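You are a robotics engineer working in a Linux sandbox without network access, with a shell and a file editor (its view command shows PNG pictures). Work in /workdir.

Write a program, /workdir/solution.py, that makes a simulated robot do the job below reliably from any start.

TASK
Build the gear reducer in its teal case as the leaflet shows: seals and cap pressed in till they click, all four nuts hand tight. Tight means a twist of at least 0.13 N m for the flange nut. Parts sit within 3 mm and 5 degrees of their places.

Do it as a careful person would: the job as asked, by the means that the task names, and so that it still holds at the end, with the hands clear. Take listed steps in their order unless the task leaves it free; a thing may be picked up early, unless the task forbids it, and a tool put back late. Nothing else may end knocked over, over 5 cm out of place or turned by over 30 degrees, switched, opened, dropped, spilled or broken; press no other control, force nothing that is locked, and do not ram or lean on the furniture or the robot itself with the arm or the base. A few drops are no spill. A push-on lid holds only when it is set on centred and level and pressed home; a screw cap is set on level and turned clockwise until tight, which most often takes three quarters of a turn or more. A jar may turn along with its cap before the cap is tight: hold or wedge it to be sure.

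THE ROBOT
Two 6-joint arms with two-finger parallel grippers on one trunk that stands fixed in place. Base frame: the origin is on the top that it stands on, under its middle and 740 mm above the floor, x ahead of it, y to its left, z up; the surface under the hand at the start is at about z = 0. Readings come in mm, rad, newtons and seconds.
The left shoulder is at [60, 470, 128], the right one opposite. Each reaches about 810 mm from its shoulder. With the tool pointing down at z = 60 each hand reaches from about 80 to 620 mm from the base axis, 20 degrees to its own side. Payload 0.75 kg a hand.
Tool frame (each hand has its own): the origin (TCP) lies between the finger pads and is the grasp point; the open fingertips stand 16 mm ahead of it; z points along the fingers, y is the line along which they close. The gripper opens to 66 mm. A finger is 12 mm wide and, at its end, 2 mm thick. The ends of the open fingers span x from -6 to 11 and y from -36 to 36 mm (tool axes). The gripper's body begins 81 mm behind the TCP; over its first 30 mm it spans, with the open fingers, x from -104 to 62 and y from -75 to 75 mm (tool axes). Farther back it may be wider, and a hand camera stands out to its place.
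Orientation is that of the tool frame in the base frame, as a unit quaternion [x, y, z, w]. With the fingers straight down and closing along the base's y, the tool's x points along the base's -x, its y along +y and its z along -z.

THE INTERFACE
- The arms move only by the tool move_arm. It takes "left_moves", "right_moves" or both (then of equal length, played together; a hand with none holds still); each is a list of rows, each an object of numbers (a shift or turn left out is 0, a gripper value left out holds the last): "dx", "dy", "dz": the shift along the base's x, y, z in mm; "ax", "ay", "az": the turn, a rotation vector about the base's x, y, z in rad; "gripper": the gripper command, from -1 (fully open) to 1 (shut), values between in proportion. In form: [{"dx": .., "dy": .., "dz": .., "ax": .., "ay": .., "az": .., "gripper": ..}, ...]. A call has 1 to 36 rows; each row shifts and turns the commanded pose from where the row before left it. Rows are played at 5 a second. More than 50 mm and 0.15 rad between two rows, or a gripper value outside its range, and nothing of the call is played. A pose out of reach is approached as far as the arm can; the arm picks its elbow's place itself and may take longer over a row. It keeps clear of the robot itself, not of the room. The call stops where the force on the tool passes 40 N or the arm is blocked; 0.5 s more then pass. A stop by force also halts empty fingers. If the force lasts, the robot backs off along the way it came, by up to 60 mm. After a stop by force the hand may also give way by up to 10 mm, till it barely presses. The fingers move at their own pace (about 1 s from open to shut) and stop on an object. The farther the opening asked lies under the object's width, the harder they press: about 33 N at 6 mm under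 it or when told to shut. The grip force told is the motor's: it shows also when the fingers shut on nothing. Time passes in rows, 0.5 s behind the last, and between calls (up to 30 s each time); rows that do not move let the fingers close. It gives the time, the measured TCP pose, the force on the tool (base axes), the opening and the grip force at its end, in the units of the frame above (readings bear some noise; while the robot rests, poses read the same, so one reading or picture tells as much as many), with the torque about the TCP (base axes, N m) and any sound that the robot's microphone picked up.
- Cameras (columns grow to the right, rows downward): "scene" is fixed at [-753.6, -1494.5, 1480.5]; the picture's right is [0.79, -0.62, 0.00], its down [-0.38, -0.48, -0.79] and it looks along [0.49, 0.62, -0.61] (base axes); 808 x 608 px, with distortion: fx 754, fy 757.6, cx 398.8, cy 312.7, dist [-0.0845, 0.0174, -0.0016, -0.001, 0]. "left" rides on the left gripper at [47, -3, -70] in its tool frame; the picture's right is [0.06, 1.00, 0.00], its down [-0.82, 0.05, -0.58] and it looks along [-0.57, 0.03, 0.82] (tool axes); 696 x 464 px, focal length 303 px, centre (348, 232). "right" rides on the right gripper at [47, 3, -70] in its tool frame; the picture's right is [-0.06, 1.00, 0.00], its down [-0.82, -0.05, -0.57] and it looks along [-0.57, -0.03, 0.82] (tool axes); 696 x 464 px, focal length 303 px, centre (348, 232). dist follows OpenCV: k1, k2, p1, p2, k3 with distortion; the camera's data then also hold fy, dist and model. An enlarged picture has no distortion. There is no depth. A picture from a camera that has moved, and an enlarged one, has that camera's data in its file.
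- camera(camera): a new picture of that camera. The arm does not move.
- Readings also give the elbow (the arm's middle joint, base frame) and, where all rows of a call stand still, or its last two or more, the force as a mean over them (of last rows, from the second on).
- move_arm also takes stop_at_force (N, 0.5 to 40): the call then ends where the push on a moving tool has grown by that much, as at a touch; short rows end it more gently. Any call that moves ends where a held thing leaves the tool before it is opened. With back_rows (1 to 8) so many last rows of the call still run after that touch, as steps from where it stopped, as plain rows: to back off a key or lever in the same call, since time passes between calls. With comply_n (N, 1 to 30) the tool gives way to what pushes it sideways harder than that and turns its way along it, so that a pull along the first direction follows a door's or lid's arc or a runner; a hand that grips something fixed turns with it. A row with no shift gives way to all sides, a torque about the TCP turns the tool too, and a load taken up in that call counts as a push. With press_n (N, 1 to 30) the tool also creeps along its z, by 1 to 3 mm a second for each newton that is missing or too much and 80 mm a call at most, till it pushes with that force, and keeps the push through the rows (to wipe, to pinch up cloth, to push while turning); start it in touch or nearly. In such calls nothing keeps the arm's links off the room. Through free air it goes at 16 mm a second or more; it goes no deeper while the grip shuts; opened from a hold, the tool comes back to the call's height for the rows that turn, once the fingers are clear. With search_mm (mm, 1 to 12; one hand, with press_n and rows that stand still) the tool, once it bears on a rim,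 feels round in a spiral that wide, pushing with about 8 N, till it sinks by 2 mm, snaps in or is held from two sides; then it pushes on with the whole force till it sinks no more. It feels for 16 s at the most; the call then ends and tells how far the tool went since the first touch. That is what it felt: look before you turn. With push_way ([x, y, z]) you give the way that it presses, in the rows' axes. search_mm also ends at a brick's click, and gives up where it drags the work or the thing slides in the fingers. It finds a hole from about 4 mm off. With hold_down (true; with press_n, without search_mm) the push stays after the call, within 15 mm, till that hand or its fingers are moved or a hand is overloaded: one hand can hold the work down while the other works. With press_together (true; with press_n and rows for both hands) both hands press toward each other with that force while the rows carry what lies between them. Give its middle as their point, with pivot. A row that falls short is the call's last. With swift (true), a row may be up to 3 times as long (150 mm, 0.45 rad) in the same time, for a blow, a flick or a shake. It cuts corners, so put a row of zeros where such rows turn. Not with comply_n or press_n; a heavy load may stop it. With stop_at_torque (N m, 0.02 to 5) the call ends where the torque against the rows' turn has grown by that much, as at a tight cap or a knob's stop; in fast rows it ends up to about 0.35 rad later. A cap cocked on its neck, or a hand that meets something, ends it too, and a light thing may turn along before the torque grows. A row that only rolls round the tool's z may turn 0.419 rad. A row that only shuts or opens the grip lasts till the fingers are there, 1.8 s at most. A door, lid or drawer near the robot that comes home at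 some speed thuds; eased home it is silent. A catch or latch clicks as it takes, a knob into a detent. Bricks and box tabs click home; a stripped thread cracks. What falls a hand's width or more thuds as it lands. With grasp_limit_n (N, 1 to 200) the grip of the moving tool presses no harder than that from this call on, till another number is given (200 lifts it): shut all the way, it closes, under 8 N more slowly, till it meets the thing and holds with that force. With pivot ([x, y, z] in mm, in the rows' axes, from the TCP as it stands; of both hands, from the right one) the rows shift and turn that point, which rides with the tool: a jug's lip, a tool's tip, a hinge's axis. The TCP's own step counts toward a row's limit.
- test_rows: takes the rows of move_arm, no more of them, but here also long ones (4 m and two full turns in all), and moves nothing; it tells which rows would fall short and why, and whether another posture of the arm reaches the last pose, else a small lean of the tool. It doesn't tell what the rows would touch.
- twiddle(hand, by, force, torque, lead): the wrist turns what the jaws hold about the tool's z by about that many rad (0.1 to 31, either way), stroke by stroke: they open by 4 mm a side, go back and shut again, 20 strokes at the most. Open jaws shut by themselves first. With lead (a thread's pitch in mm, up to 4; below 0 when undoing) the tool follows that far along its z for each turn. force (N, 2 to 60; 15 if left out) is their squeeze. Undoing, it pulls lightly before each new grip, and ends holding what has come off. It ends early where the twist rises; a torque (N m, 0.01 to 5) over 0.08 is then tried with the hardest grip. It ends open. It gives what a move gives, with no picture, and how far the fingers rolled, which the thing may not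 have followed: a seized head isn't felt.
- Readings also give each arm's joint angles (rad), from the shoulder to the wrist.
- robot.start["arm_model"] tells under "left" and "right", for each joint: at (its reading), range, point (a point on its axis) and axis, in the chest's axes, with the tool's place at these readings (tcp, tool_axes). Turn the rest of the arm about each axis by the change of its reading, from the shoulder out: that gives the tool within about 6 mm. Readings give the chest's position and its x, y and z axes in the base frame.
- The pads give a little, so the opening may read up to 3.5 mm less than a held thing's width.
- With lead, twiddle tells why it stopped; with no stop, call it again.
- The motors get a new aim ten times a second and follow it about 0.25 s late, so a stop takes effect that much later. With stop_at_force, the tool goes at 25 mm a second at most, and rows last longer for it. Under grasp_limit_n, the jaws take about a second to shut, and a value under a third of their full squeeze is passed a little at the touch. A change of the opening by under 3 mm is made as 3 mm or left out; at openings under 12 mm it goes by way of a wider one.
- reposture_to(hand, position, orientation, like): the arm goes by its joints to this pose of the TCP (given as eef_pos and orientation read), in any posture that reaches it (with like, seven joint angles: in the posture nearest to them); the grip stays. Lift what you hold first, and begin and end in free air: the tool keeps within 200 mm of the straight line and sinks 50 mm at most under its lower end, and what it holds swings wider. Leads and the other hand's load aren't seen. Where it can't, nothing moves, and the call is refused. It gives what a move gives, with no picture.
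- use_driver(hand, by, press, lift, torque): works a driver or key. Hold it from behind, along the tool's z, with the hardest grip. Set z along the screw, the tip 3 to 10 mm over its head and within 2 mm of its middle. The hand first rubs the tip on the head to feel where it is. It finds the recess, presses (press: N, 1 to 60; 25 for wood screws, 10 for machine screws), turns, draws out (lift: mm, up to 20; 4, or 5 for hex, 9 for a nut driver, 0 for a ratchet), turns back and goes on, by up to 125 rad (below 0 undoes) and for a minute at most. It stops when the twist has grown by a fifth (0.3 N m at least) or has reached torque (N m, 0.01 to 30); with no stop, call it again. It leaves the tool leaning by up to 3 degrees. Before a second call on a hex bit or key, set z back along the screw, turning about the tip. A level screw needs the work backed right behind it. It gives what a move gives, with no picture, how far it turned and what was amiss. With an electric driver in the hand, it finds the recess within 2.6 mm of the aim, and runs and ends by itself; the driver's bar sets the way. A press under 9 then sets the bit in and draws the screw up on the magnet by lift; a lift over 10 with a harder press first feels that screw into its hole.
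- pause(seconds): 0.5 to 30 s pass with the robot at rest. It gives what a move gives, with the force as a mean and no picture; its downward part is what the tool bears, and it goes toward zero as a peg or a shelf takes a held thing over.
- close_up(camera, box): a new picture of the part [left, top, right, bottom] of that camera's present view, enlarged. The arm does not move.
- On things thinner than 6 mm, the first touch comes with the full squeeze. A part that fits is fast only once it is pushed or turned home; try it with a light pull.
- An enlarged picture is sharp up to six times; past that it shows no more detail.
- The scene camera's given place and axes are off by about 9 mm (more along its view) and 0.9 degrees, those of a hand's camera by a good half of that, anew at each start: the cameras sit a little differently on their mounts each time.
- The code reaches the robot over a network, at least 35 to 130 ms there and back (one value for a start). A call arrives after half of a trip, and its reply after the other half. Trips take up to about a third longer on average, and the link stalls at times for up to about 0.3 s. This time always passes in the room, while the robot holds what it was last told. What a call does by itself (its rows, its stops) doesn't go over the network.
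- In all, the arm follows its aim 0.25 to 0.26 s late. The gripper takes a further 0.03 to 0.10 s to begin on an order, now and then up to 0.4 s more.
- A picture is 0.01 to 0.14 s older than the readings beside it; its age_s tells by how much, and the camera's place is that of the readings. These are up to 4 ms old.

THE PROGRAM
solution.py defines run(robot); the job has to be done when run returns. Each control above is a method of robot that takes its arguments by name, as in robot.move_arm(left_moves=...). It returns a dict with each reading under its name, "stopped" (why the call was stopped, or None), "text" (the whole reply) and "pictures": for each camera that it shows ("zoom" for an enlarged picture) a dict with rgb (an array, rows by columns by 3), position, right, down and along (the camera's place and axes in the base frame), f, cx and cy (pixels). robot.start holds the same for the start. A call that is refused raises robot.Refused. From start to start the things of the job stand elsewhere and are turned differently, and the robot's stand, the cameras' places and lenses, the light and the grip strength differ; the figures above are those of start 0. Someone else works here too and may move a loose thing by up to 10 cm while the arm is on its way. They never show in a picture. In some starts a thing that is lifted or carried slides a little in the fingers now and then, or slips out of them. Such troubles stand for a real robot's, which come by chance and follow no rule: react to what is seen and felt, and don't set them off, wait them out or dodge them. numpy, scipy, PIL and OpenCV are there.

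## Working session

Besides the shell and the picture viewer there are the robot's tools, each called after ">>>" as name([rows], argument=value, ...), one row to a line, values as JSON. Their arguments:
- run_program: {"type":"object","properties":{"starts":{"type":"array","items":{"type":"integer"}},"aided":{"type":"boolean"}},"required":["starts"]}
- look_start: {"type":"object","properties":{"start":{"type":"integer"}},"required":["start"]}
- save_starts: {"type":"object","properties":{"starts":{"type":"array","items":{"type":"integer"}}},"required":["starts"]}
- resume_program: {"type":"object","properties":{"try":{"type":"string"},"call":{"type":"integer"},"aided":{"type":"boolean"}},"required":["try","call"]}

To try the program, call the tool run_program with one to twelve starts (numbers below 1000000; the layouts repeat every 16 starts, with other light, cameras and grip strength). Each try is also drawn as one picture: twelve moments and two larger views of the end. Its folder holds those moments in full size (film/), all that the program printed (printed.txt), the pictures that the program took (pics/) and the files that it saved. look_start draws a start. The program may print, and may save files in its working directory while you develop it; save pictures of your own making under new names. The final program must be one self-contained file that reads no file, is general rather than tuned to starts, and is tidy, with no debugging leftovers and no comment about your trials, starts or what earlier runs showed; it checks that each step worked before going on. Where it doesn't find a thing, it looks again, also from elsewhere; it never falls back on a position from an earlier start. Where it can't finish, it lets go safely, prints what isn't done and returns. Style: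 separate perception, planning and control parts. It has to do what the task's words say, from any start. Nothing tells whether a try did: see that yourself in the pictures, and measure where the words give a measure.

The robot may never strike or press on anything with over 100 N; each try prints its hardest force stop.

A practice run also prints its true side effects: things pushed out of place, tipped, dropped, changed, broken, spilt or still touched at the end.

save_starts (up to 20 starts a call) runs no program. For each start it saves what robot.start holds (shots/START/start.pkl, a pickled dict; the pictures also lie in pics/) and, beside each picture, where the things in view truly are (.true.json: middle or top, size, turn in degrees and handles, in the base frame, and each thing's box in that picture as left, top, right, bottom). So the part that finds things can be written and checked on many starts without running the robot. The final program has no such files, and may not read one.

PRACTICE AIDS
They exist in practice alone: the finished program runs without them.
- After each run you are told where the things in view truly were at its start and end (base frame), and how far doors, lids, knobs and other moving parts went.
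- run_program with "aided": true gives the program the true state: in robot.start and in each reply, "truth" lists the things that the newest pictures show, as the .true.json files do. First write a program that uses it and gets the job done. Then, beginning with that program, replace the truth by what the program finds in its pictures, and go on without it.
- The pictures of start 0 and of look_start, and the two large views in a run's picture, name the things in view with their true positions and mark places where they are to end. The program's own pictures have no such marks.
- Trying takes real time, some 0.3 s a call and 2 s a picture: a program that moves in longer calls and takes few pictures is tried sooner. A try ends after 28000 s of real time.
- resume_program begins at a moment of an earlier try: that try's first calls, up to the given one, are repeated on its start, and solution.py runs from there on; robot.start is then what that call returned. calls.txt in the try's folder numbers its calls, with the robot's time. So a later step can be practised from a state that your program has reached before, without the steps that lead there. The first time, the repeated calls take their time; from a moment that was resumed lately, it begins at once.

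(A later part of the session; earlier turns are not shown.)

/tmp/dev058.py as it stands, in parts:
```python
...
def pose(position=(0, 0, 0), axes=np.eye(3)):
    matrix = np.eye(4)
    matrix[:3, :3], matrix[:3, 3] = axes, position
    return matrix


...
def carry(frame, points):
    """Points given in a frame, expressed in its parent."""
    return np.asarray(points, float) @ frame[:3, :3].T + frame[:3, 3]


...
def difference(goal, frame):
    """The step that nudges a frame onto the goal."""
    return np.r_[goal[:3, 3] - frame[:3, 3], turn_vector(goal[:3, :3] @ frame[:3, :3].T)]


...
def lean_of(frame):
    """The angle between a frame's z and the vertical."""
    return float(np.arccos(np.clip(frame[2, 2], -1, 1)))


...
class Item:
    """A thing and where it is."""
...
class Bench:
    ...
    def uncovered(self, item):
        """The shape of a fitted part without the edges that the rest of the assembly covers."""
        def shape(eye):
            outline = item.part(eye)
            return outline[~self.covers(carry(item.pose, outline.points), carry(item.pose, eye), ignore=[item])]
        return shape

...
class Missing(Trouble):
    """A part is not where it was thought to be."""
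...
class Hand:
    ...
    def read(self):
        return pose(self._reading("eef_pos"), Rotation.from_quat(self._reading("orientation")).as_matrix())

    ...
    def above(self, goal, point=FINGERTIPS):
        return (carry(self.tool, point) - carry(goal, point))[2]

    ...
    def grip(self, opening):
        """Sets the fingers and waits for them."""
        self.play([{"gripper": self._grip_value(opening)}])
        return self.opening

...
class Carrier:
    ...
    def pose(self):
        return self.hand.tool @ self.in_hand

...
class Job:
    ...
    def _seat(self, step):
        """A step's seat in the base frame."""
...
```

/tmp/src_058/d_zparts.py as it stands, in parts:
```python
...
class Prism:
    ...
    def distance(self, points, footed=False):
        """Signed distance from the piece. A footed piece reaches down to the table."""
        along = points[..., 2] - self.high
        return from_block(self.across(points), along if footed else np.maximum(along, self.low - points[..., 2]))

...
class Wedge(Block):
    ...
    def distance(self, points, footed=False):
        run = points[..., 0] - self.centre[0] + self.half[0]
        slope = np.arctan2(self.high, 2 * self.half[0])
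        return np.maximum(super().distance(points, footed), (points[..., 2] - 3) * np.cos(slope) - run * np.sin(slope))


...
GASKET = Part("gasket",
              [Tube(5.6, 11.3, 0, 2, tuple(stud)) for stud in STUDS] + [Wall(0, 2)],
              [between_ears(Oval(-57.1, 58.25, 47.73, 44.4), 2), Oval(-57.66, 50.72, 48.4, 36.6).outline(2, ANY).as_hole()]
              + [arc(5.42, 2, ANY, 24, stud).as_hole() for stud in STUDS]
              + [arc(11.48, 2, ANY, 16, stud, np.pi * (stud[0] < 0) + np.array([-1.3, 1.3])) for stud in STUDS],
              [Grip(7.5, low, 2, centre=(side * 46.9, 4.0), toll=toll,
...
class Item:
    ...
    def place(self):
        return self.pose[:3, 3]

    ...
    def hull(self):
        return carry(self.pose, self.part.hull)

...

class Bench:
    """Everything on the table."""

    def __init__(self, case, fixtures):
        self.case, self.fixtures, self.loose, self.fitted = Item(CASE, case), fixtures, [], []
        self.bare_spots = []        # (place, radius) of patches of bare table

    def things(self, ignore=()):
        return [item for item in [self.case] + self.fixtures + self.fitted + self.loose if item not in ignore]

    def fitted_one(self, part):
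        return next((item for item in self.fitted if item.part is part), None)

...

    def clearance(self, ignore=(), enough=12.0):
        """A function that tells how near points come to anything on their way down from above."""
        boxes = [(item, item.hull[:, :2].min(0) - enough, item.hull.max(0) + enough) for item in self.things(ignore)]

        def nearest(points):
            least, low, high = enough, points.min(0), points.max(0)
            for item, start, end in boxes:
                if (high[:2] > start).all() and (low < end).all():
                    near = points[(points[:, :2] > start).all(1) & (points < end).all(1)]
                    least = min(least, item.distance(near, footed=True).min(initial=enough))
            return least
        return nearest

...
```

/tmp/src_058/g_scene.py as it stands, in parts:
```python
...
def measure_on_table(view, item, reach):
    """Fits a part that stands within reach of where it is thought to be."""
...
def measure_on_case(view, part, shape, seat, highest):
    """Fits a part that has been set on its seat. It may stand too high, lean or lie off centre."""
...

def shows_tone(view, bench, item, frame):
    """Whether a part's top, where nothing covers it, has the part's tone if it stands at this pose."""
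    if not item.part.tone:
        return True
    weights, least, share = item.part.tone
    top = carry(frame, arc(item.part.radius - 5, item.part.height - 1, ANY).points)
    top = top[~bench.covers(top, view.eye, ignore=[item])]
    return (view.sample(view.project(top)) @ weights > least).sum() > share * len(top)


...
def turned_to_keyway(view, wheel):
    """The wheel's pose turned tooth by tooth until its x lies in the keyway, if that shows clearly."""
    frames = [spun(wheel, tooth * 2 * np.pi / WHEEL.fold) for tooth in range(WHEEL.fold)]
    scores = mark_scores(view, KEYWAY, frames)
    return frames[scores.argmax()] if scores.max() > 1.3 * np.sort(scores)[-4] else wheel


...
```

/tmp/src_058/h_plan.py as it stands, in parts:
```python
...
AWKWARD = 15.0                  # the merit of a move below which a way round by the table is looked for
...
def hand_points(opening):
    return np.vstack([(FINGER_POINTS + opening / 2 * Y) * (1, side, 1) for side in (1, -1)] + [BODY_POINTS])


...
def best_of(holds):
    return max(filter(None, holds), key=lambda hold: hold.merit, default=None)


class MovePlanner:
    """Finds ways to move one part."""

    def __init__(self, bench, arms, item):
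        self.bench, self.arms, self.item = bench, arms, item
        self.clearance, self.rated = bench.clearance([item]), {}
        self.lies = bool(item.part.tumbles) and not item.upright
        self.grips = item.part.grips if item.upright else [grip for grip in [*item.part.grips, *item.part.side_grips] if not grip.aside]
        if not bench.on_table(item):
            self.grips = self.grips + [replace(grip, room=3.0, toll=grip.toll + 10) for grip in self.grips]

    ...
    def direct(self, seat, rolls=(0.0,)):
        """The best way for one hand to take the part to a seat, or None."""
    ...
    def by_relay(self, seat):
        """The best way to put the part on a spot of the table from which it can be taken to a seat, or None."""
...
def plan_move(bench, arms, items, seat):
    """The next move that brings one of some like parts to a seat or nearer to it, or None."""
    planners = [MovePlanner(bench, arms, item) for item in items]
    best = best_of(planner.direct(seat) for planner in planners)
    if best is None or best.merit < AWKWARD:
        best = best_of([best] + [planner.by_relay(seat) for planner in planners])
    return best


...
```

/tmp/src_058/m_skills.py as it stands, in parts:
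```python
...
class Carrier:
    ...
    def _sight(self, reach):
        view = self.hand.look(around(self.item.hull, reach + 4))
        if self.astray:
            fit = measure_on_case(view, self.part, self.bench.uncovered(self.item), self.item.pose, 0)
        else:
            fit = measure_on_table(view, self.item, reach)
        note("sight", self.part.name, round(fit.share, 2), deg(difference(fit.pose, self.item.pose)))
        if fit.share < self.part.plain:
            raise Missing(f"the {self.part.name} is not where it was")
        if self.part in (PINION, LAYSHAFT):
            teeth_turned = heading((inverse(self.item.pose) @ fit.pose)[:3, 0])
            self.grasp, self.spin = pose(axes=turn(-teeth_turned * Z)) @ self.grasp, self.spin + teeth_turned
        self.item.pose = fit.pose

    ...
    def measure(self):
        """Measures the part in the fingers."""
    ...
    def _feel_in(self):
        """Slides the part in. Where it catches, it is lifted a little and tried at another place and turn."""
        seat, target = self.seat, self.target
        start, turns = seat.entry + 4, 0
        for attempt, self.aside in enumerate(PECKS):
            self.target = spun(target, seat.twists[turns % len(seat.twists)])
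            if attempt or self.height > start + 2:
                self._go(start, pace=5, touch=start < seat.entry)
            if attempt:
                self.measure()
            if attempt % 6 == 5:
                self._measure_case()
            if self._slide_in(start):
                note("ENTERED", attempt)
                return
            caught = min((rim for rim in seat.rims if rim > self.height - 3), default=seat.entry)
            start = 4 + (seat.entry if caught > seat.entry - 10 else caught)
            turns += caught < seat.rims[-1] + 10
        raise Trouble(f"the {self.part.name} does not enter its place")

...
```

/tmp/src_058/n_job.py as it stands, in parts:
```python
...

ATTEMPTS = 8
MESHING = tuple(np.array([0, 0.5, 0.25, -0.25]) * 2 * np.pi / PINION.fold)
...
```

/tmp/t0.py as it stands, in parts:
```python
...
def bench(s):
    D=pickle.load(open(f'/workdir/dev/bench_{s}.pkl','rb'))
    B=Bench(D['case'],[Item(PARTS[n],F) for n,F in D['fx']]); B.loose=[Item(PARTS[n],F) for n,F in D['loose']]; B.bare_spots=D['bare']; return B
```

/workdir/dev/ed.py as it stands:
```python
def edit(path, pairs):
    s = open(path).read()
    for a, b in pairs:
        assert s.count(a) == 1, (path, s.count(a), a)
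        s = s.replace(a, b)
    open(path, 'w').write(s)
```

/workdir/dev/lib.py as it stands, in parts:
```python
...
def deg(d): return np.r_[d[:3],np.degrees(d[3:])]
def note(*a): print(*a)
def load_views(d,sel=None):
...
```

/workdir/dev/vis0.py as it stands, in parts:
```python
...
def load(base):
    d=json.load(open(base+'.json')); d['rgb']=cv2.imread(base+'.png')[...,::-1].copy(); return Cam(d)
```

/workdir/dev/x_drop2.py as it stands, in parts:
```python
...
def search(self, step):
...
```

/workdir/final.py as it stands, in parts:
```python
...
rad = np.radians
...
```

```bash
cd /workdir; python - <<'E'
exec(open('/workdir/dev/ed.py').read())
edit('/workdir/src/d_zparts.py',[
('''    def clearance(self, ignore=(), enough=12.0):
        """A function that tells how near points come to anything on their way down from above."""
        boxes = [(item, item.hull[:, :2].min(0) - enough, item.hull.max(0) + enough) for item in self.things(ignore)]
''','''    def clearance(self, ignore=(), enough=12.0, berth=BERTH):
        """A function that tells how near points come to anything on their way down from above."""
        boxes = [(item, item.hull[:, :2].min(0) - enough - berth, item.hull.max(0) + enough + berth) for item in self.things(ignore)]
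'''),
('''least = min(least, item.distance(near, footed=True).min(initial=enough))''',
 '''least = min(least, item.distance(near, footed=True).min(initial=np.inf) - berth * (item.part is GASKET))'''),
('''class Bench:
    """Everything on the table."""
''','''BERTH = 4.0                     # the extra room that the hands leave round the gasket, which a brush may spoil


class Bench:
    """Everything on the table."""
''')])
edit('/workdir/src/h_plan.py',[
('''    def __init__(self, bench, arms, item):
        self.bench, self.arms, self.item = bench, arms, item
        self.clearance, self.rated = bench.clearance([item]), {}
''','''    def __init__(self, bench, arms, item, berth=BERTH):
        self.bench, self.arms, self.item = bench, arms, item
        self.clearance, self.rated = bench.clearance([item], berth=berth), {}
''')])
E
cat > dev/t_berth.py <<'E'
exec(open('/workdir/dev/lib.py').read())
import re
class U(pickle.Unpickler):
    def persistent_load(self,k): return None if k[0] in('link','grip') else STEPS[k[1]] if k[0]=='step' else {v.name:v for v in globals().values() if isinstance(v,Part)}[k[1]]
    def find_class(self,m,n): return globals()[n] if n in globals() and not m.startswith('numpy') else super().find_class(m,n)
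for d in sys.argv[1:]:
    t=open(f'/workdir/runs/{d}/notes.txt').read()
    m=re.search(r'CHECKPOINT large bearing in the cover (\d+)',t)
    if not m: continue
    job,cell,*_=U(open(f'/workdir/runs/{d}/ck_{m.group(1)}.pkl','rb')).load()
    B=job.bench; g=B.fitted_one(GASKET)
    for it in B.loose:
        far=float(g.distance(it.place[None],footed=True)[0])
        if far>75: continue
        st=[s for s in job.todo if s.part is it.part]
        if not st: continue
        seat=job._seat(st[-1]); res=[]
        t0=time.time()
        for berth in (0,4):
            P=MovePlanner(B,cell.arms,it,berth); h=P.direct(seat)
            if h is None or h.merit<AWKWARD: h=best_of([h,P.by_relay(seat)])
            res.append(h and (round(h.merit),h.seat is seat,np.degrees(h.slant).round().tolist(),round(float(B.clearance([it],berth=0)(carry(it.pose@h.grasp,hand_points(h.grip.width+2*h.grip.room)))),1)))
        print(d[-4:],it.part.name,it.place[:2].round(),round(far),res,round(time.time()-t0),flush=True)
E
timeout 560 python dev/t_berth.py $(cd runs; ls -d 058_* 056_* 051_*)
```

```text
1008 cap [ 384. -166.] 41 [(35, True, [8.0, 0.0], 12.0), (35, True, [8.0, 0.0], 12.0)] 1
1008 nut [ 278. -119.] 71 [(20, True, [24.0, 0.0], 12.0), (20, True, [24.0, 0.0], 12.0)] 2
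1009 cap [ 399. -194.] 66 [(35, True, [8.0, 0.0], 12.0), (35, True, [8.0, 0.0], 12.0)] 1
1010 nut [249.   2.] 58 [(27, True, [12.0, 0.0], 11.1), (27, True, [12.0, 0.0], 11.1)] 3
1010 nut [ 249. -129.] 65 [(23, True, [20.0, 0.0], 10.2), (23, True, [20.0, 0.0], 10.2)] 2
1010 nut [ 472. -105.] 47 [(17, False, [4.0, 0.0], 9.6), (17, False, [4.0, 0.0], 9.6)] 9
1011 small bearing [516.   5.] 52 [(0, False, [28.0, 0.0], 3.3), (-7, False, [20.0, -10.0], 1.9)] 30
1013 nut [266. -78.] 61 [(23, True, [8.0, 0.0], 6.7), (23, True, [8.0, 0.0], 6.7)] 4
1013 nut [479.  14.] 46 [(12, True, [20.0, 0.0], 5.5), (8, True, [20.0, 0.0], 4.1)] 11
1014 nut [241.  64.] 67 [(30, True, [4.0, 0.0], 12.0), (30, True, [4.0, 0.0], 12.0)] 2
1016 small bearing [ 516. -145.] 71 [(24, False, [0.0, 0.0], 7.1), (24, False, [0.0, 0.0], 7.1)] 8
1016 nut [354. 134.] 68 [(26, True, [12.0, 0.0], 12.0), (26, True, [12.0, 0.0], 12.0)] 1
1017 nut [492. -54.] 66 [(14, False, [-4.0, -5.0], 9.3), (14, False, [-4.0, -5.0], 9.3)] 10
1018 large bearing [468. -76.] 64 [(33, True, [4.0, 0.0], 12.0), (33, True, [4.0, 0.0], 12.0)] 1
1018 small bearing [466. 137.] 69 [(35, True, [0.0, 0.0], 12.0), (35, True, [0.0, 0.0], 12.0)] 1
1018 nut [245.  49.] 58 [(27, True, [-4.0, 0.0], 10.3), (27, True, [-4.0, 0.0], 10.3)] 3
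1019 nut [521. -35.] 50 [(-7, False, [16.0, 10.0], 2.3), (-7, False, [16.0, 10.0], 2.3)] 14
1020 nut [ 280. -101.] 66 [(23, True, [16.0, 0.0], 12.0), (23, True, [16.0, 0.0], 12.0)] 2
1021 small bearing [ 460. -110.] 45 [(23, True, [8.0, 0.0], 4.7), (23, True, [8.0, 0.0], 4.7)] 5
1021 nut [227.  44.] 66 [(29, True, [8.0, 0.0], 12.0), (29, True, [8.0, 0.0], 12.0)] 2
1021 nut [ 313. -199.] 73 [(25, True, [16.0, 0.0], 12.0), (25, True, [16.0, 0.0], 12.0)] 1
1022 small bearing [ 238. -129.] 70 [(34, True, [12.0, 0.0], 12.0), (34, True, [12.0, 0.0], 12.0)] 1
1022 nut [457.  70.] 51 [(19, True, [4.0, 0.0], 6.9), (18, True, [4.0, 0.0], 6.9)] 2
1023 nut [472.  93.] 48 [(20, True, [4.0, 0.0], 3.5), (19, True, [4.0, 0.0], 8.6)] 2
1023 nut [482.  -4.] 44 [(-2, False, [12.0, 10.0], 2.5), (-2, False, [12.0, 10.0], 2.5)] 19
1024 cap [ 384. -166.] 41 [(35, True, [8.0, 0.0], 12.0), (35, True, [8.0, 0.0], 12.0)] 1
1024 nut [ 279. -120.] 71 [(20, True, [24.0, 0.0], 12.0), (20, True, [24.0, 0.0], 12.0)] 2
1025 cap [ 399. -192.] 64 [(35, True, [8.0, 0.0], 12.0), (35, True, [8.0, 0.0], 12.0)] 1
1026 nut [249.   3.] 58 [(28, True, [12.0, 0.0], 12.0), (27, True, [8.0, 0.0], 11.5)] 3
1026 nut [ 249. -127.] 65 [(23, True, [20.0, 0.0], 11.2), (23, True, [20.0, 0.0], 11.2)] 2
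1026 nut [ 471. -105.] 45 [(17, False, [4.0, 0.0], 9.3), (17, False, [4.0, 0.0], 9.3)] 9
1027 small bearing [515.   1.] 53 [(1, False, [24.0, 0.0], 3.5), (-2, False, [20.0, -10.0], 2.8)] 29
1028 nut [312.  15.] 44 [(25, True, [16.0, 0.0], 12.0), (25, True, [16.0, 0.0], 12.0)] 3
1028 nut [535. -44.] 49 [(-15, False, [16.0, 5.0], 1.6), (-15, False, [16.0, 5.0], 1.6)] 14
1029 nut [264. -79.] 61 [(22, True, [8.0, 0.0], 6.0), (22, True, [8.0, 0.0], 6.0)] 5
1029 nut [478.  15.] 47 [(13, True, [16.0, 0.0], 5.7), (10, True, [20.0, 0.0], 5.7)] 12
1030 nut [239.  63.] 66 [(30, True, [4.0, 0.0], 11.9), (30, True, [4.0, 0.0], 11.9)] 1
1032 small bearing [ 517. -147.] 73 [(22, False, [0.0, 0.0], 5.3), (22, False, [0.0, 0.0], 5.3)] 11
1032 nut [353. 135.] 69 [(26, True, [12.0, 0.0], 12.0), (26, True, [12.0, 0.0], 12.0)] 1
1033 nut [490. -55.] 66 [(13, False, [-4.0, -5.0], 8.4), (13, False, [-4.0, -5.0], 8.4)] 11
1034 large bearing [468. -78.] 64 [(33, True, [4.0, 0.0], 12.0), (33, True, [4.0, 0.0], 12.0)] 1
1034 small bearing [467. 138.] 69 [(35, True, [0.0, 0.0], 12.0), (35, True, [0.0, 0.0], 12.0)] 1
1034 nut [277. 174.] 73 [(31, True, [4.0, 0.0], 12.0), (31, True, [4.0, 0.0], 12.0)] 1
1034 nut [246.  50.] 57 [(27, True, [-4.0, 0.0], 10.4), (27, True, [-4.0, 0.0], 10.4)] 3
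1036 nut [ 279. -102.] 66 [(23, True, [16.0, 0.0], 12.0), (23, True, [16.0, 0.0], 12.0)] 2
1037 small bearing [238. -80.] 41 [(35, True, [8.0, 0.0], 11.7), (35, True, [8.0, 0.0], 11.7)] 2
1037 small bearing [ 463. -110.] 46 [(25, True, [8.0, 0.0], 5.2), (25, True, [8.0, 0.0], 5.2)] 4
1037 nut [228.  43.] 66 [(29, True, [8.0, 0.0], 12.0), (29, True, [8.0, 0.0], 12.0)] 2
1037 nut [ 314. -199.] 73 [(25, True, [16.0, 0.0], 12.0), (25, True, [16.0, 0.0], 12.0)] 1
1038 small bearing [ 239. -131.] 70 [(34, True, [12.0, 0.0], 11.9), (34, True, [12.0, 0.0], 11.9)] 1
1038 nut [457.  69.] 51 [(17, True, [4.0, 0.0], 5.9), (17, True, [4.0, 0.0], 5.9)] 2
1039 nut [472.  93.] 49 [(21, True, [0.0, 0.0], 7.9), (20, True, [4.0, 0.0], 8.6)] 2
1039 nut [483.  -6.] 46 [(-4, False, [20.0, -15.0], 2.4), (-6, False, [12.0, 10.0], 1.6)] 21
```

```bash
cd /workdir; sed -n '127,130p;141,143p;154,155p;262,263p' runs/058_start1035/notes.txt | sed 's/  */ /g' | cut -c1-170; cat src/g_tstrays.py; rm -f pics/a.png; python dev/show.py 058_start1035 119-119 1 1 raw
```

```text
 799 504 c346 p163 stray? 0.43 [0.78 0.69 0.6 ] [-107. 113. 22.] 11
 841 504 c346 p163 stray? 0.44 [0.74 0.66 0.74] [-107. 112. 18.] 11
 924 541 c349 p164 key 0.218 -35.4
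 926 542 c351 p165 key 0.203 -35.4
1135 674 c426 p210 stray? 0.42 [0.72 0.76 0.52] [-107. 113. 22.] 11
1214 711 c429 p211 key 0.219 -35.2
1215 713 c431 p212 key 0.223 -35.4
1420 849 c506 p257 stray? 0.45 [0.81 0.74 0.72] [-107. 113. 23.] 12
1438 880 c509 p258 case seen 0.63 481 [ 0.36 -0.22 -0.08 0. -0.15 0.1 ]
2168 1385 c803 p368 key 0.202 -57.5
2170 1387 c805 p369 key 0.211 -57.6

# ======================================================================================
# PERCEPTION: finding a part that has fallen on other things
# ======================================================================================

PATCH = 165.0                   # half the side of the square that is searched at a time


class Relief:
    """The heights of the things round a place, and the poses in which a part may come to rest on them."""

    def __init__(self, bench, middle, cell):
        steps = np.arange(-PATCH, PATCH + cell, cell)
        self.cell, self.yaw = cell, heading(bench.case.pose[:3, 0])
        self.places = middle * (1, 1, 0) + steps[:, None, None] * X + steps[None, :, None] * Y
        self.heights = np.zeros(self.places.shape[:2], np.float32)
        for item in [Item(CASE_FLOOR, bench.case.pose)] + [item for item in bench.things() if item.upright]:
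            local = carry(inverse(item.pose), self.places)
            for piece in item.part.pieces:
                self.heights = np.maximum(self.heights, np.float32((piece.across(local) < 0) * (item.place[2] + piece.high)))

    def _attitudes(self, part, reach):
        """A part that is not round stays about level and as it was turned in the hand."""
        step = np.clip(4.5 / reach, rad(6), rad(12))
        steepest, spins = (rad(32), self.yaw + step * np.arange(-3, 4)) if part.fold == 1 else (rad(103), [0])
        return [turn(tilt * radial(way)) @ turn(spin * Z) for spin in spins for tilt in np.arange(0, steepest, step)
                for way in np.linspace(0, 2 * np.pi, int(2 * np.pi * np.sin(tilt) / step) + 1, endpoint=False)]

    def _touching(self, body):
        """For each place, the height at which a body's origin stands when it is lowered there until it touches."""
        body = body[np.argsort(body[:, 2])]
        cells, lowest = np.unique(np.round(body[:, :2] / self.cell).astype(int), axis=0, return_index=True)
        rim, size = abs(cells).max(), len(self.heights)
        padded, highest = np.pad(self.heights, rim), np.full(self.heights.shape, -np.inf, np.float32)
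        for (row, column), z in zip(cells + rim, np.float32(body[lowest, 2])):
            np.maximum(highest, padded[row:row + size, column:column + size] - z, out=highest)
        return highest

    def rests(self, part):
        """For each attitude of a part, the places of its origin at which its middle lies about as low as it can."""
        middle = part.height / 2 * Z
        reach = np.linalg.norm(part.hull - middle, axis=1).max()
        body = box_grid(part.hull.min(0) + 0.7, part.hull.max(0) - 0.7, self.cell / 1.5)
        body = body[abs(part.distance(body) + 0.5 + self.cell / 2) < self.cell / 2] - middle
        attitudes = self._attitudes(part, reach)
        heights = np.array([self._touching(body @ axes.T) + 0.7 for axes in attitudes])
        under = np.ones((2 * int(reach / self.cell) + 1,) * 2)
        highest, lowest = cv2.dilate(self.heights, under), cv2.erode(self.heights, under)
        limit = (highest > 0) * (heights.min(0) + np.minimum(1 + (highest - lowest) / 3, 6))
        for axes, height in zip(attitudes, heights):
            low = height <= limit
            if low.any():
                yield axes, self.places[low] + height[low, None] * Z - axes @ middle


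class Glance:
    """A view reduced to the run of its edges and to one colour, for trying a part in very many poses."""
    POINTS = 32

    def __init__(self, view, colour, middle, cell):
        self.view, self.middle = view, middle
        blur = 0.45 * cell * view.f / length(middle - view.eye)
        cues = cv2.GaussianBlur(view.cues, (0, 0), 0.4 * blur) * np.float32([0.7, 1.5, 1.5])
        across, down = (cv2.Sobel(cues, cv2.CV_32F, *way) * blur / 8 for way in ((1, 0), (0, 1)))
        products = (across ** 2 - down ** 2, 2 * across * down, across ** 2 + down ** 2)
        tensor = cv2.GaussianBlur(np.dstack([product.sum(-1) for product in products]), (0, 0), blur)
        shade = cv2.pyrUp(colour_maps(view)[colour]) / np.float32(255)
        self.field = np.dstack([tensor[..., :2] / (tensor[..., 2:] + 0.001), shade]) * (view.hidden == 0)[..., None]
        self.field[[0, -1]] = self.field[:, [0, -1]] = 0

    def scores(self, part, axes, origins):
        """How well a part's edges and colour fit with its origin at each of many places, from 0 to 1."""
        view, frame, count = self.view, pose(self.middle, axes), self.POINTS
        outline, swatch = part(carry(inverse(frame), view.eye)), part.swatches[0][1]
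        outline = outline[np.linspace(0, len(outline) - 1, count).astype(int)]
        across, down = view.normals(outline.placed(frame))[1].T
        points = np.vstack([outline.points, swatch[::1 + len(swatch) // 13]]) @ axes.T
        local = np.float32((origins - view.eye) @ view.pose[:3, :3])[:, None] + np.float32(points @ view.pose[:3, :3])
        values = view.sample(local[..., :2] / np.maximum(local[..., 2:], 1) * np.float32(view.f) + np.float32(view.centre), self.field)
        edges = values[:, :count, 0] @ (across ** 2 - down ** 2) + values[:, :count, 1] @ (2 * across * down)
        return edges / count * (0.3 + 0.7 * values[:, count:, 2].mean(1))


def stray_proposals(views, bench, part, middle):
    """The resting poses round a place at which a part's edges and colour fit best, as (score, pose) and well apart."""
    cell = 2.0 if max(part.radius, part.height) < 30 else 3.0
    patch = middle + 0.7 * grid((-PATCH, 0, PATCH), (-PATCH, 0, PATCH), 0)
    glances = [Glance(view, part.swatches[0][0], middle, cell) for view in views if view.shows(view.project(patch)).sum() > 1]
    best, chosen = [], []
    for axes, origins in Relief(bench, middle, cell).rests(part) if glances else ():
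        scores = np.sort([glance.scores(part, axes, origins) for glance in glances], axis=0)[-2:].mean(0)
        best += [(float(scores[index]), pose(origins[index], axes)) for index in np.argsort(-scores)[:40]]
    for score, frame in sorted(best, key=lambda entry: -entry[0]):
        if score > 0.4 and all(np.linalg.norm(carry(frame - other, [0 * Z, 25 * Z]), axis=1).max() > 9 for _, other in chosen):
            chosen.append((score, frame))
            yield score, frame


def find_strays(views, bench, part, middle):
    """Where round a place a part seems to lie on or against other things, the likeliest first."""
    found = []
    for score, frame in islice(stray_proposals(views, bench, part, middle), 8):
        item = Item(part, frame)
        clearest, shape = clearest_views(views, bench, item), bench.uncovered(item)
        if clearest:
            frame = fit_shape(clearest, shape, frame, spread(2, 6, 3), (3, 2.5, 2, 1.5)).pose
            fits = [fit_part(view, part, shape, frame, spread(2, 5, 1.5), part.reaches, best_shifts(view, shape, frame, 3, 0.6)[0])
                    for view in clearest]
            item.pose = max(fits, key=lambda fit: fit.matched).pose
            found.append((score * np.mean([fit.share for fit in fits]), item))
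            note("stray?", round(score, 2), np.round([fit.share for fit in fits], 2), (item.middle - bench.case.place).round(), round(np.degrees(lean_of(item.pose))))
    return [item for belief, item in sorted(found, key=lambda entry: -entry[0]) if belief > 0.33 and not bench.knows(item)]
1
```

View /workdir/pics/a.png

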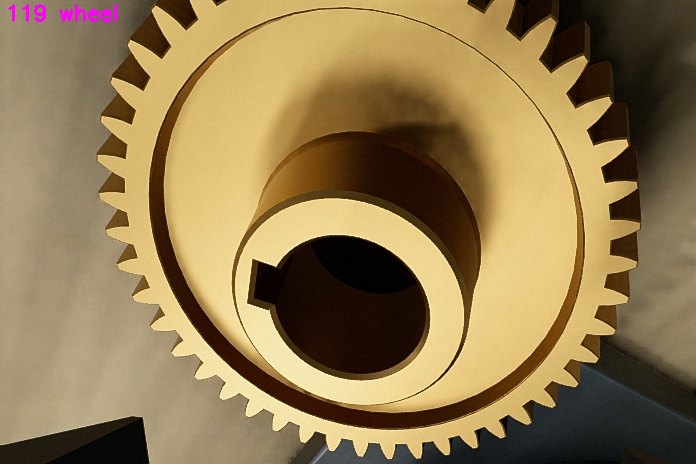

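```bash
cd /workdir; python - <<'E'
exec(open('/workdir/dev/ed.py').read())
edit('/workdir/src/g_scene.py',[
('''def shows_tone(''','''def measure_astray(view, bench, item):
    """Fits a loose part that may lean on something."""
    fit = measure_on_case(view, item.part, bench.uncovered(item), item.pose, 0)
    if item.part is WHEEL:
        fit.pose = turned_to_keyway(view, fit.pose)
    return fit


def shows_tone(''')])
edit('/workdir/src/m_skills.py',[
('''        if self.astray:
            fit = measure_on_case(view, self.part, self.bench.uncovered(self.item), self.item.pose, 0)
        else:
            fit = measure_on_table(view, self.item, reach)
        note("sight", self.part.name, round(fit.share, 2), deg(difference(fit.pose, self.item.pose)))
        if fit.share < self.part.plain:
            raise Missing(f"the {self.part.name} is not where it was")
''','''        least = self.part.plain
        fit = measure_astray(view, self.bench, self.item) if self.astray else measure_on_table(view, self.item, reach)
        if fit.share < least and not self.astray:
            note("not flat", round(fit.share, 2))
            fit, least, self.astray = measure_astray(view, self.bench, self.item), least + 0.12, True
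        note("sight", self.part.name, round(fit.share, 2), deg(difference(fit.pose, self.item.pose)))
        if fit.share < least:
            raise Missing(f"the {self.part.name} is not where it was")
''')])
edit('/workdir/src/g_tstrays.py',[('belief > 0.33','belief > 0.28')])
edit('/workdir/src/h_plan.py',[
('''    planners = [MovePlanner(bench, arms, item) for item in items]
    best = best_of(planner.direct(seat) for planner in planners)
    if best is None or best.merit < AWKWARD:
        best = best_of([best] + [planner.by_relay(seat) for planner in planners])
    return best
''','''    for berth in (BERTH, 0.0):
        planners = [MovePlanner(bench, arms, item, berth) for item in items]
        best = best_of(planner.direct(seat) for planner in planners)
        if best is None or best.merit < AWKWARD:
            best = best_of([best] + [planner.by_relay(seat) for planner in planners])
        if best:
            return best
    return None
''')])
E
cat > dev/t_lean.py <<'E'
exec(open('/workdir/dev/lib.py').read())
import re
PARTS={v.name:v for v in list(globals().values()) if isinstance(v,Part)}
for d in sys.argv[1:]:
    L=open(f'/workdir/runs/{d}/notes.txt').read().split('\n'); K={}
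    for i,l in enumerate(L):
        if 'not where it was' in l and 'TROUBLE' in l:
            n=int(re.search(r' p(\d+) ',l).group(1))
            plan=[x for x in L[:i] if ' PLAN ' in x][-1]
            m=re.search(r'PLAN (.*?) \[(.*?)\]',plan); K[n]=(PARTS[m.group(1)],np.array(m.group(2).split(),float),L[i-1].split('sight')[-1][:24])
    for v in load_views(d,lambda e:e['n'] in K):
        part,place,old=K[v.e['n']]
        B=Bench(v.e['case'],[]); it=Item(part,pose(place)); t=time.time()
        fit=measure_astray(v,B,it)
        print(d[-4:],v.e['n'],old,'->',round(fit.share,2),fit.matched,deg(difference(fit.pose,it.pose)).round(),round(np.degrees(lean_of(fit.pose))),'plain',part.plain,round(time.time()-t),flush=True)
E
timeout 560 python dev/t_lean.py $(cd runs; ls -d 058_* 056_* 051_*)
```

```text
1011 64  small bearing 0.0 [ 8.6 -> 0.0 0 [0. 0. 0. 0. 0. 0.] 0 plain 0.45 0
1015 96  sleeve 0.06 [ 3.56  2.6 -> 0.15 18 [ -9.  12. -11.  -2.  -3.  -0.] 4 plain 0.55 0
1016 140  cover 0.05 [ 8.08  5.13 -> 0.11 33 [-7. -3. 12. -9. 17. -1.] 19 plain 0.45 0
1017 67  small bearing 0.0 [ 0.0 -> 0.0 0 [0. 0. 0. 0. 0. 0.] 0 plain 0.45 0
1020 143  large bearing 0.0 [ 1.5 -> 0.0 0 [0. 0. 0. 0. 0. 0.] 0 plain 0.45 0
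1021 64  small bearing 0.01 [-8. -> 0.0 0 [0. 0. 0. 0. 0. 0.] 0 plain 0.45 0
1021 296  small bearing 0.41 [  0 -> 0.44 66 [-1.  1. -2.  1.  1. -0.] 1 plain 0.45 0
1022 163  cover 0.12 [ 2.63  5.98 -> 0.14 54 [-1. -1. -0. 23. -1.  0.] 23 plain 0.45 0
1028 157  large bearing 0.01 [ 2. -> 0.0 0 [0. 0. 0. 0. 0. 0.] 0 plain 0.45 0
1029 45  large bearing 0.0 [ 6.1 -> 0.0 0 [0. 0. 0. 0. 0. 0.] 0 plain 0.45 0
1032 188  cap 0.0 [2.77 6.23 0.   -> 0.0 0 [0. 0. 0. 0. 0. 0.] 0 plain 0.45 0
1035 119  wheel 0.24 [ 1.66 -0.24 -> 0.7 252 [   1.    1.   10.   13.   -8. -161.] 11 plain 0.45 1
1035 166  wheel 0.25 [  1.79  -2. -> 0.73 253 [   3.   -1.   10.   13.   -8. -162.] 11 plain 0.45 0
1035 213  wheel 0.24 [ 9.55 -5.62 -> 0.58 196 [   3.    0.    7.   13.   -9. -162.] 11 plain 0.45 1
1035 294  wheel 0.25 [-12.47  -1. -> 0.27 76 [-13.  -2. -12.  -1.   0.  -2.] 1 plain 0.45 1
1035 323  wheel 0.26 [ -1.99  -2. -> 0.66 264 [ -1.  -1.   5. -11.   1. 177.] 7 plain 0.45 1
1035 370  wheel 0.32 [-1.34 -0.73 -> 0.64 257 [ -0.  -2.   7. -10.   0. 177.] 6 plain 0.45 1
1036 229  nut 0.0 [ -5.5   -6.27  -> 0.0 0 [0. 0. 0. 0. 0. 0.] 0 plain 0.65 1
```

```bash
cd /workdir; python - <<'E'
import re,glob,numpy as np
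U=[];D=[]
for d in sorted(glob.glob('/workdir/runs/05[168]_*')):
    t=open(d+'/notes.txt').read()
    for name,nxt in (('gasket','cover'),('cap','large seal')):
        m=re.search(rf'CHECKPOINT {name}(.*?)CHECKPOINT {nxt}',t,re.S)
        if not m: continue
        s=m.group(1); side=re.findall(r'PLAN \w+ \[.*?\] (\w+)',s)[-1]
        gos=[(float(h),float(x.split()[2])) for h,x in re.findall(r' go (\S+) \[[^\]]*\] \[([^\]]*)\]',s)]
        up=[];dn=[];dd=[]
        for i in range(2,len(gos)):
            h,a=gos[i]
            if h>gos[i-1][0]+2: up.append(a-h)
            elif gos[i-1][0]>gos[i-2][0]+2: dn.append(a-h)
            else: dd.append(a-h)
        if name=='gasket' and up: print(d[-4:],name,side,'up',np.round(up,0),'dn',np.round(dn,0),'dd',np.round(dd,0))
E
```

```text
1008 gasket left up [ 3. -5.  3.] dn [-1.  2. -4.] dd [-6.  0.]
1009 gasket left up [-0.] dn [-2.] dd [-0. -4.]
1010 gasket left up [ 2. -1. -4.  3.] dn [ 2. -3.  0. -0.] dd [3. 1.]
1011 gasket left up [ 1. -2.] dn [1. 1.] dd [-2.  1.]
1013 gasket left up [ 3.  8. -1. -1.  0. -4. -1.] dn [ 4. -1. -2. -5. -2.  0. -3.] dd [-1.  2.]
1015 gasket left up [ 0.  3. -0.] dn [-1. -3. -1.] dd [ 5. -1.]
1016 gasket left up [ 9. -5. -3.] dn [-5. -1. -3.] dd [-3.  1.]
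1017 gasket left up [ 2. -1.  4.  1.] dn [ 1.  5.  0. -2.] dd [3. 1.]
1018 gasket left up [ 7. -3. -0. -1. -1.] dn [ -5.  -1. -10.  -4.  -7.] dd [1. 3.]
1019 gasket left up [ 6. -3.  1. -0.] dn [-4. -6. -7. -4.] dd [-3. -1.]
1021 gasket left up [-1.  2.  5.] dn [-1.  2. -6.] dd [-3. -0.]
1022 gasket left up [-6.] dn [2.] dd [-1. -6.]
1023 gasket left up [ 1.  4.  2.  6. -5.] dn [ 3. -1.  1. -4. -1.] dd [-0.  1.]
1024 gasket left up [-1.] dn [1.] dd [-0. -2.]
1026 gasket left up [-4. 10.  9.  1.] dn [ 4.  5. -5. -1.] dd [-5. -1.]
1028 gasket left up [5. 3.] dn [-5.  2.] dd [-10.  -5.]
1030 gasket left up [-7.  3. -3.] dn [ 2.  0. -1.] dd [ 3. -4. -4. -2. -4.]
1031 gasket left up [2.] dn [2.] dd [-0.  2. -2.]
1032 gasket left up [1.] dn [-1.] dd [ 0. -2. -2.]
1033 gasket left up [-3.  0.] dn [-4. -0.] dd [ 1. -3.  0.]
1036 gasket left up [-2.  7.  6. -1. -8.  4. -1.  3.] dn [ 4. -2. -8. -2.  7. -0. -2. -1.] dd [ 1. -1.  2. -2. -2.  0.  1. -0. -3.]
1037 gasket left up [2.] dn [-5.] dd [-2. -3.]
1038 gasket left up [ 4.  3. -6.] dn [ 5.  3. -0.] dd [-4.  2. -2. -5.]
1039 gasket left up [ 3. 10.  4.  6.  5.  3.  1.  1.] dn [-6. -8. -1. -6. -2. -1. -2. -2.] dd [ 3. -4.  3.  1.  1.  3.  2.]
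```

```bash
cd /workdir; python - <<'E'
import re,glob,numpy as np
# how far parts have pitched in the fingers in builds that went well
out=[]
for d in sorted(glob.glob('/workdir/runs/05[168]_*')):
    cur=None;mx=0
    for l in open(d+'/notes.txt'):
        if ' PLAN ' in l:
            if cur and mx>9: out.append((d[-4:],cur,round(mx)))
            cur=re.search(r'PLAN (.*?) \[',l).group(1);mx=0
        m=re.search(r'in hand (\S+) \d+ \[.*?\] \[(.*?)\]',l)
        if m and float(m.group(1))>0.5:
            v=np.array(m.group(2).split(),float); mx=max(mx,np.hypot(v[3],v[4]))
print(out)
E
python - <<'E'
exec(open('/workdir/dev/ed.py').read())
edit('/workdir/src/m_skills.py',[
('''            if attempt:
                self.measure()
            if attempt % 6 == 5:
''','''            if attempt:
                self.measure()
            if attempt > 3 and lean_of(self.grasp @ self.in_hand) > rad(25):
                break
            if attempt % 6 == 5:
''')])
edit('/workdir/src/n_job.py',[('ATTEMPTS = 8','ATTEMPTS = 10')])
E
dev/b.sh; python dev/final.py; cp solution.py /tmp/dev065.py; rm -rf /tmp/src_065; cp -r src /tmp/src_065
```

```text
[('1011', 'small bearing', 10), ('1017', 'wheel', 16), ('1020', 'wheel', 10), ('1023', 'nut', 10), ('1031', 'sleeve', 10), ('1035', 'wheel', 45), ('1038', 'small seal', 13), ('1039', 'nut', 12)]
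3043 solution.py
attrs never read set()
undefined set()
2925 lines; longest 152
```

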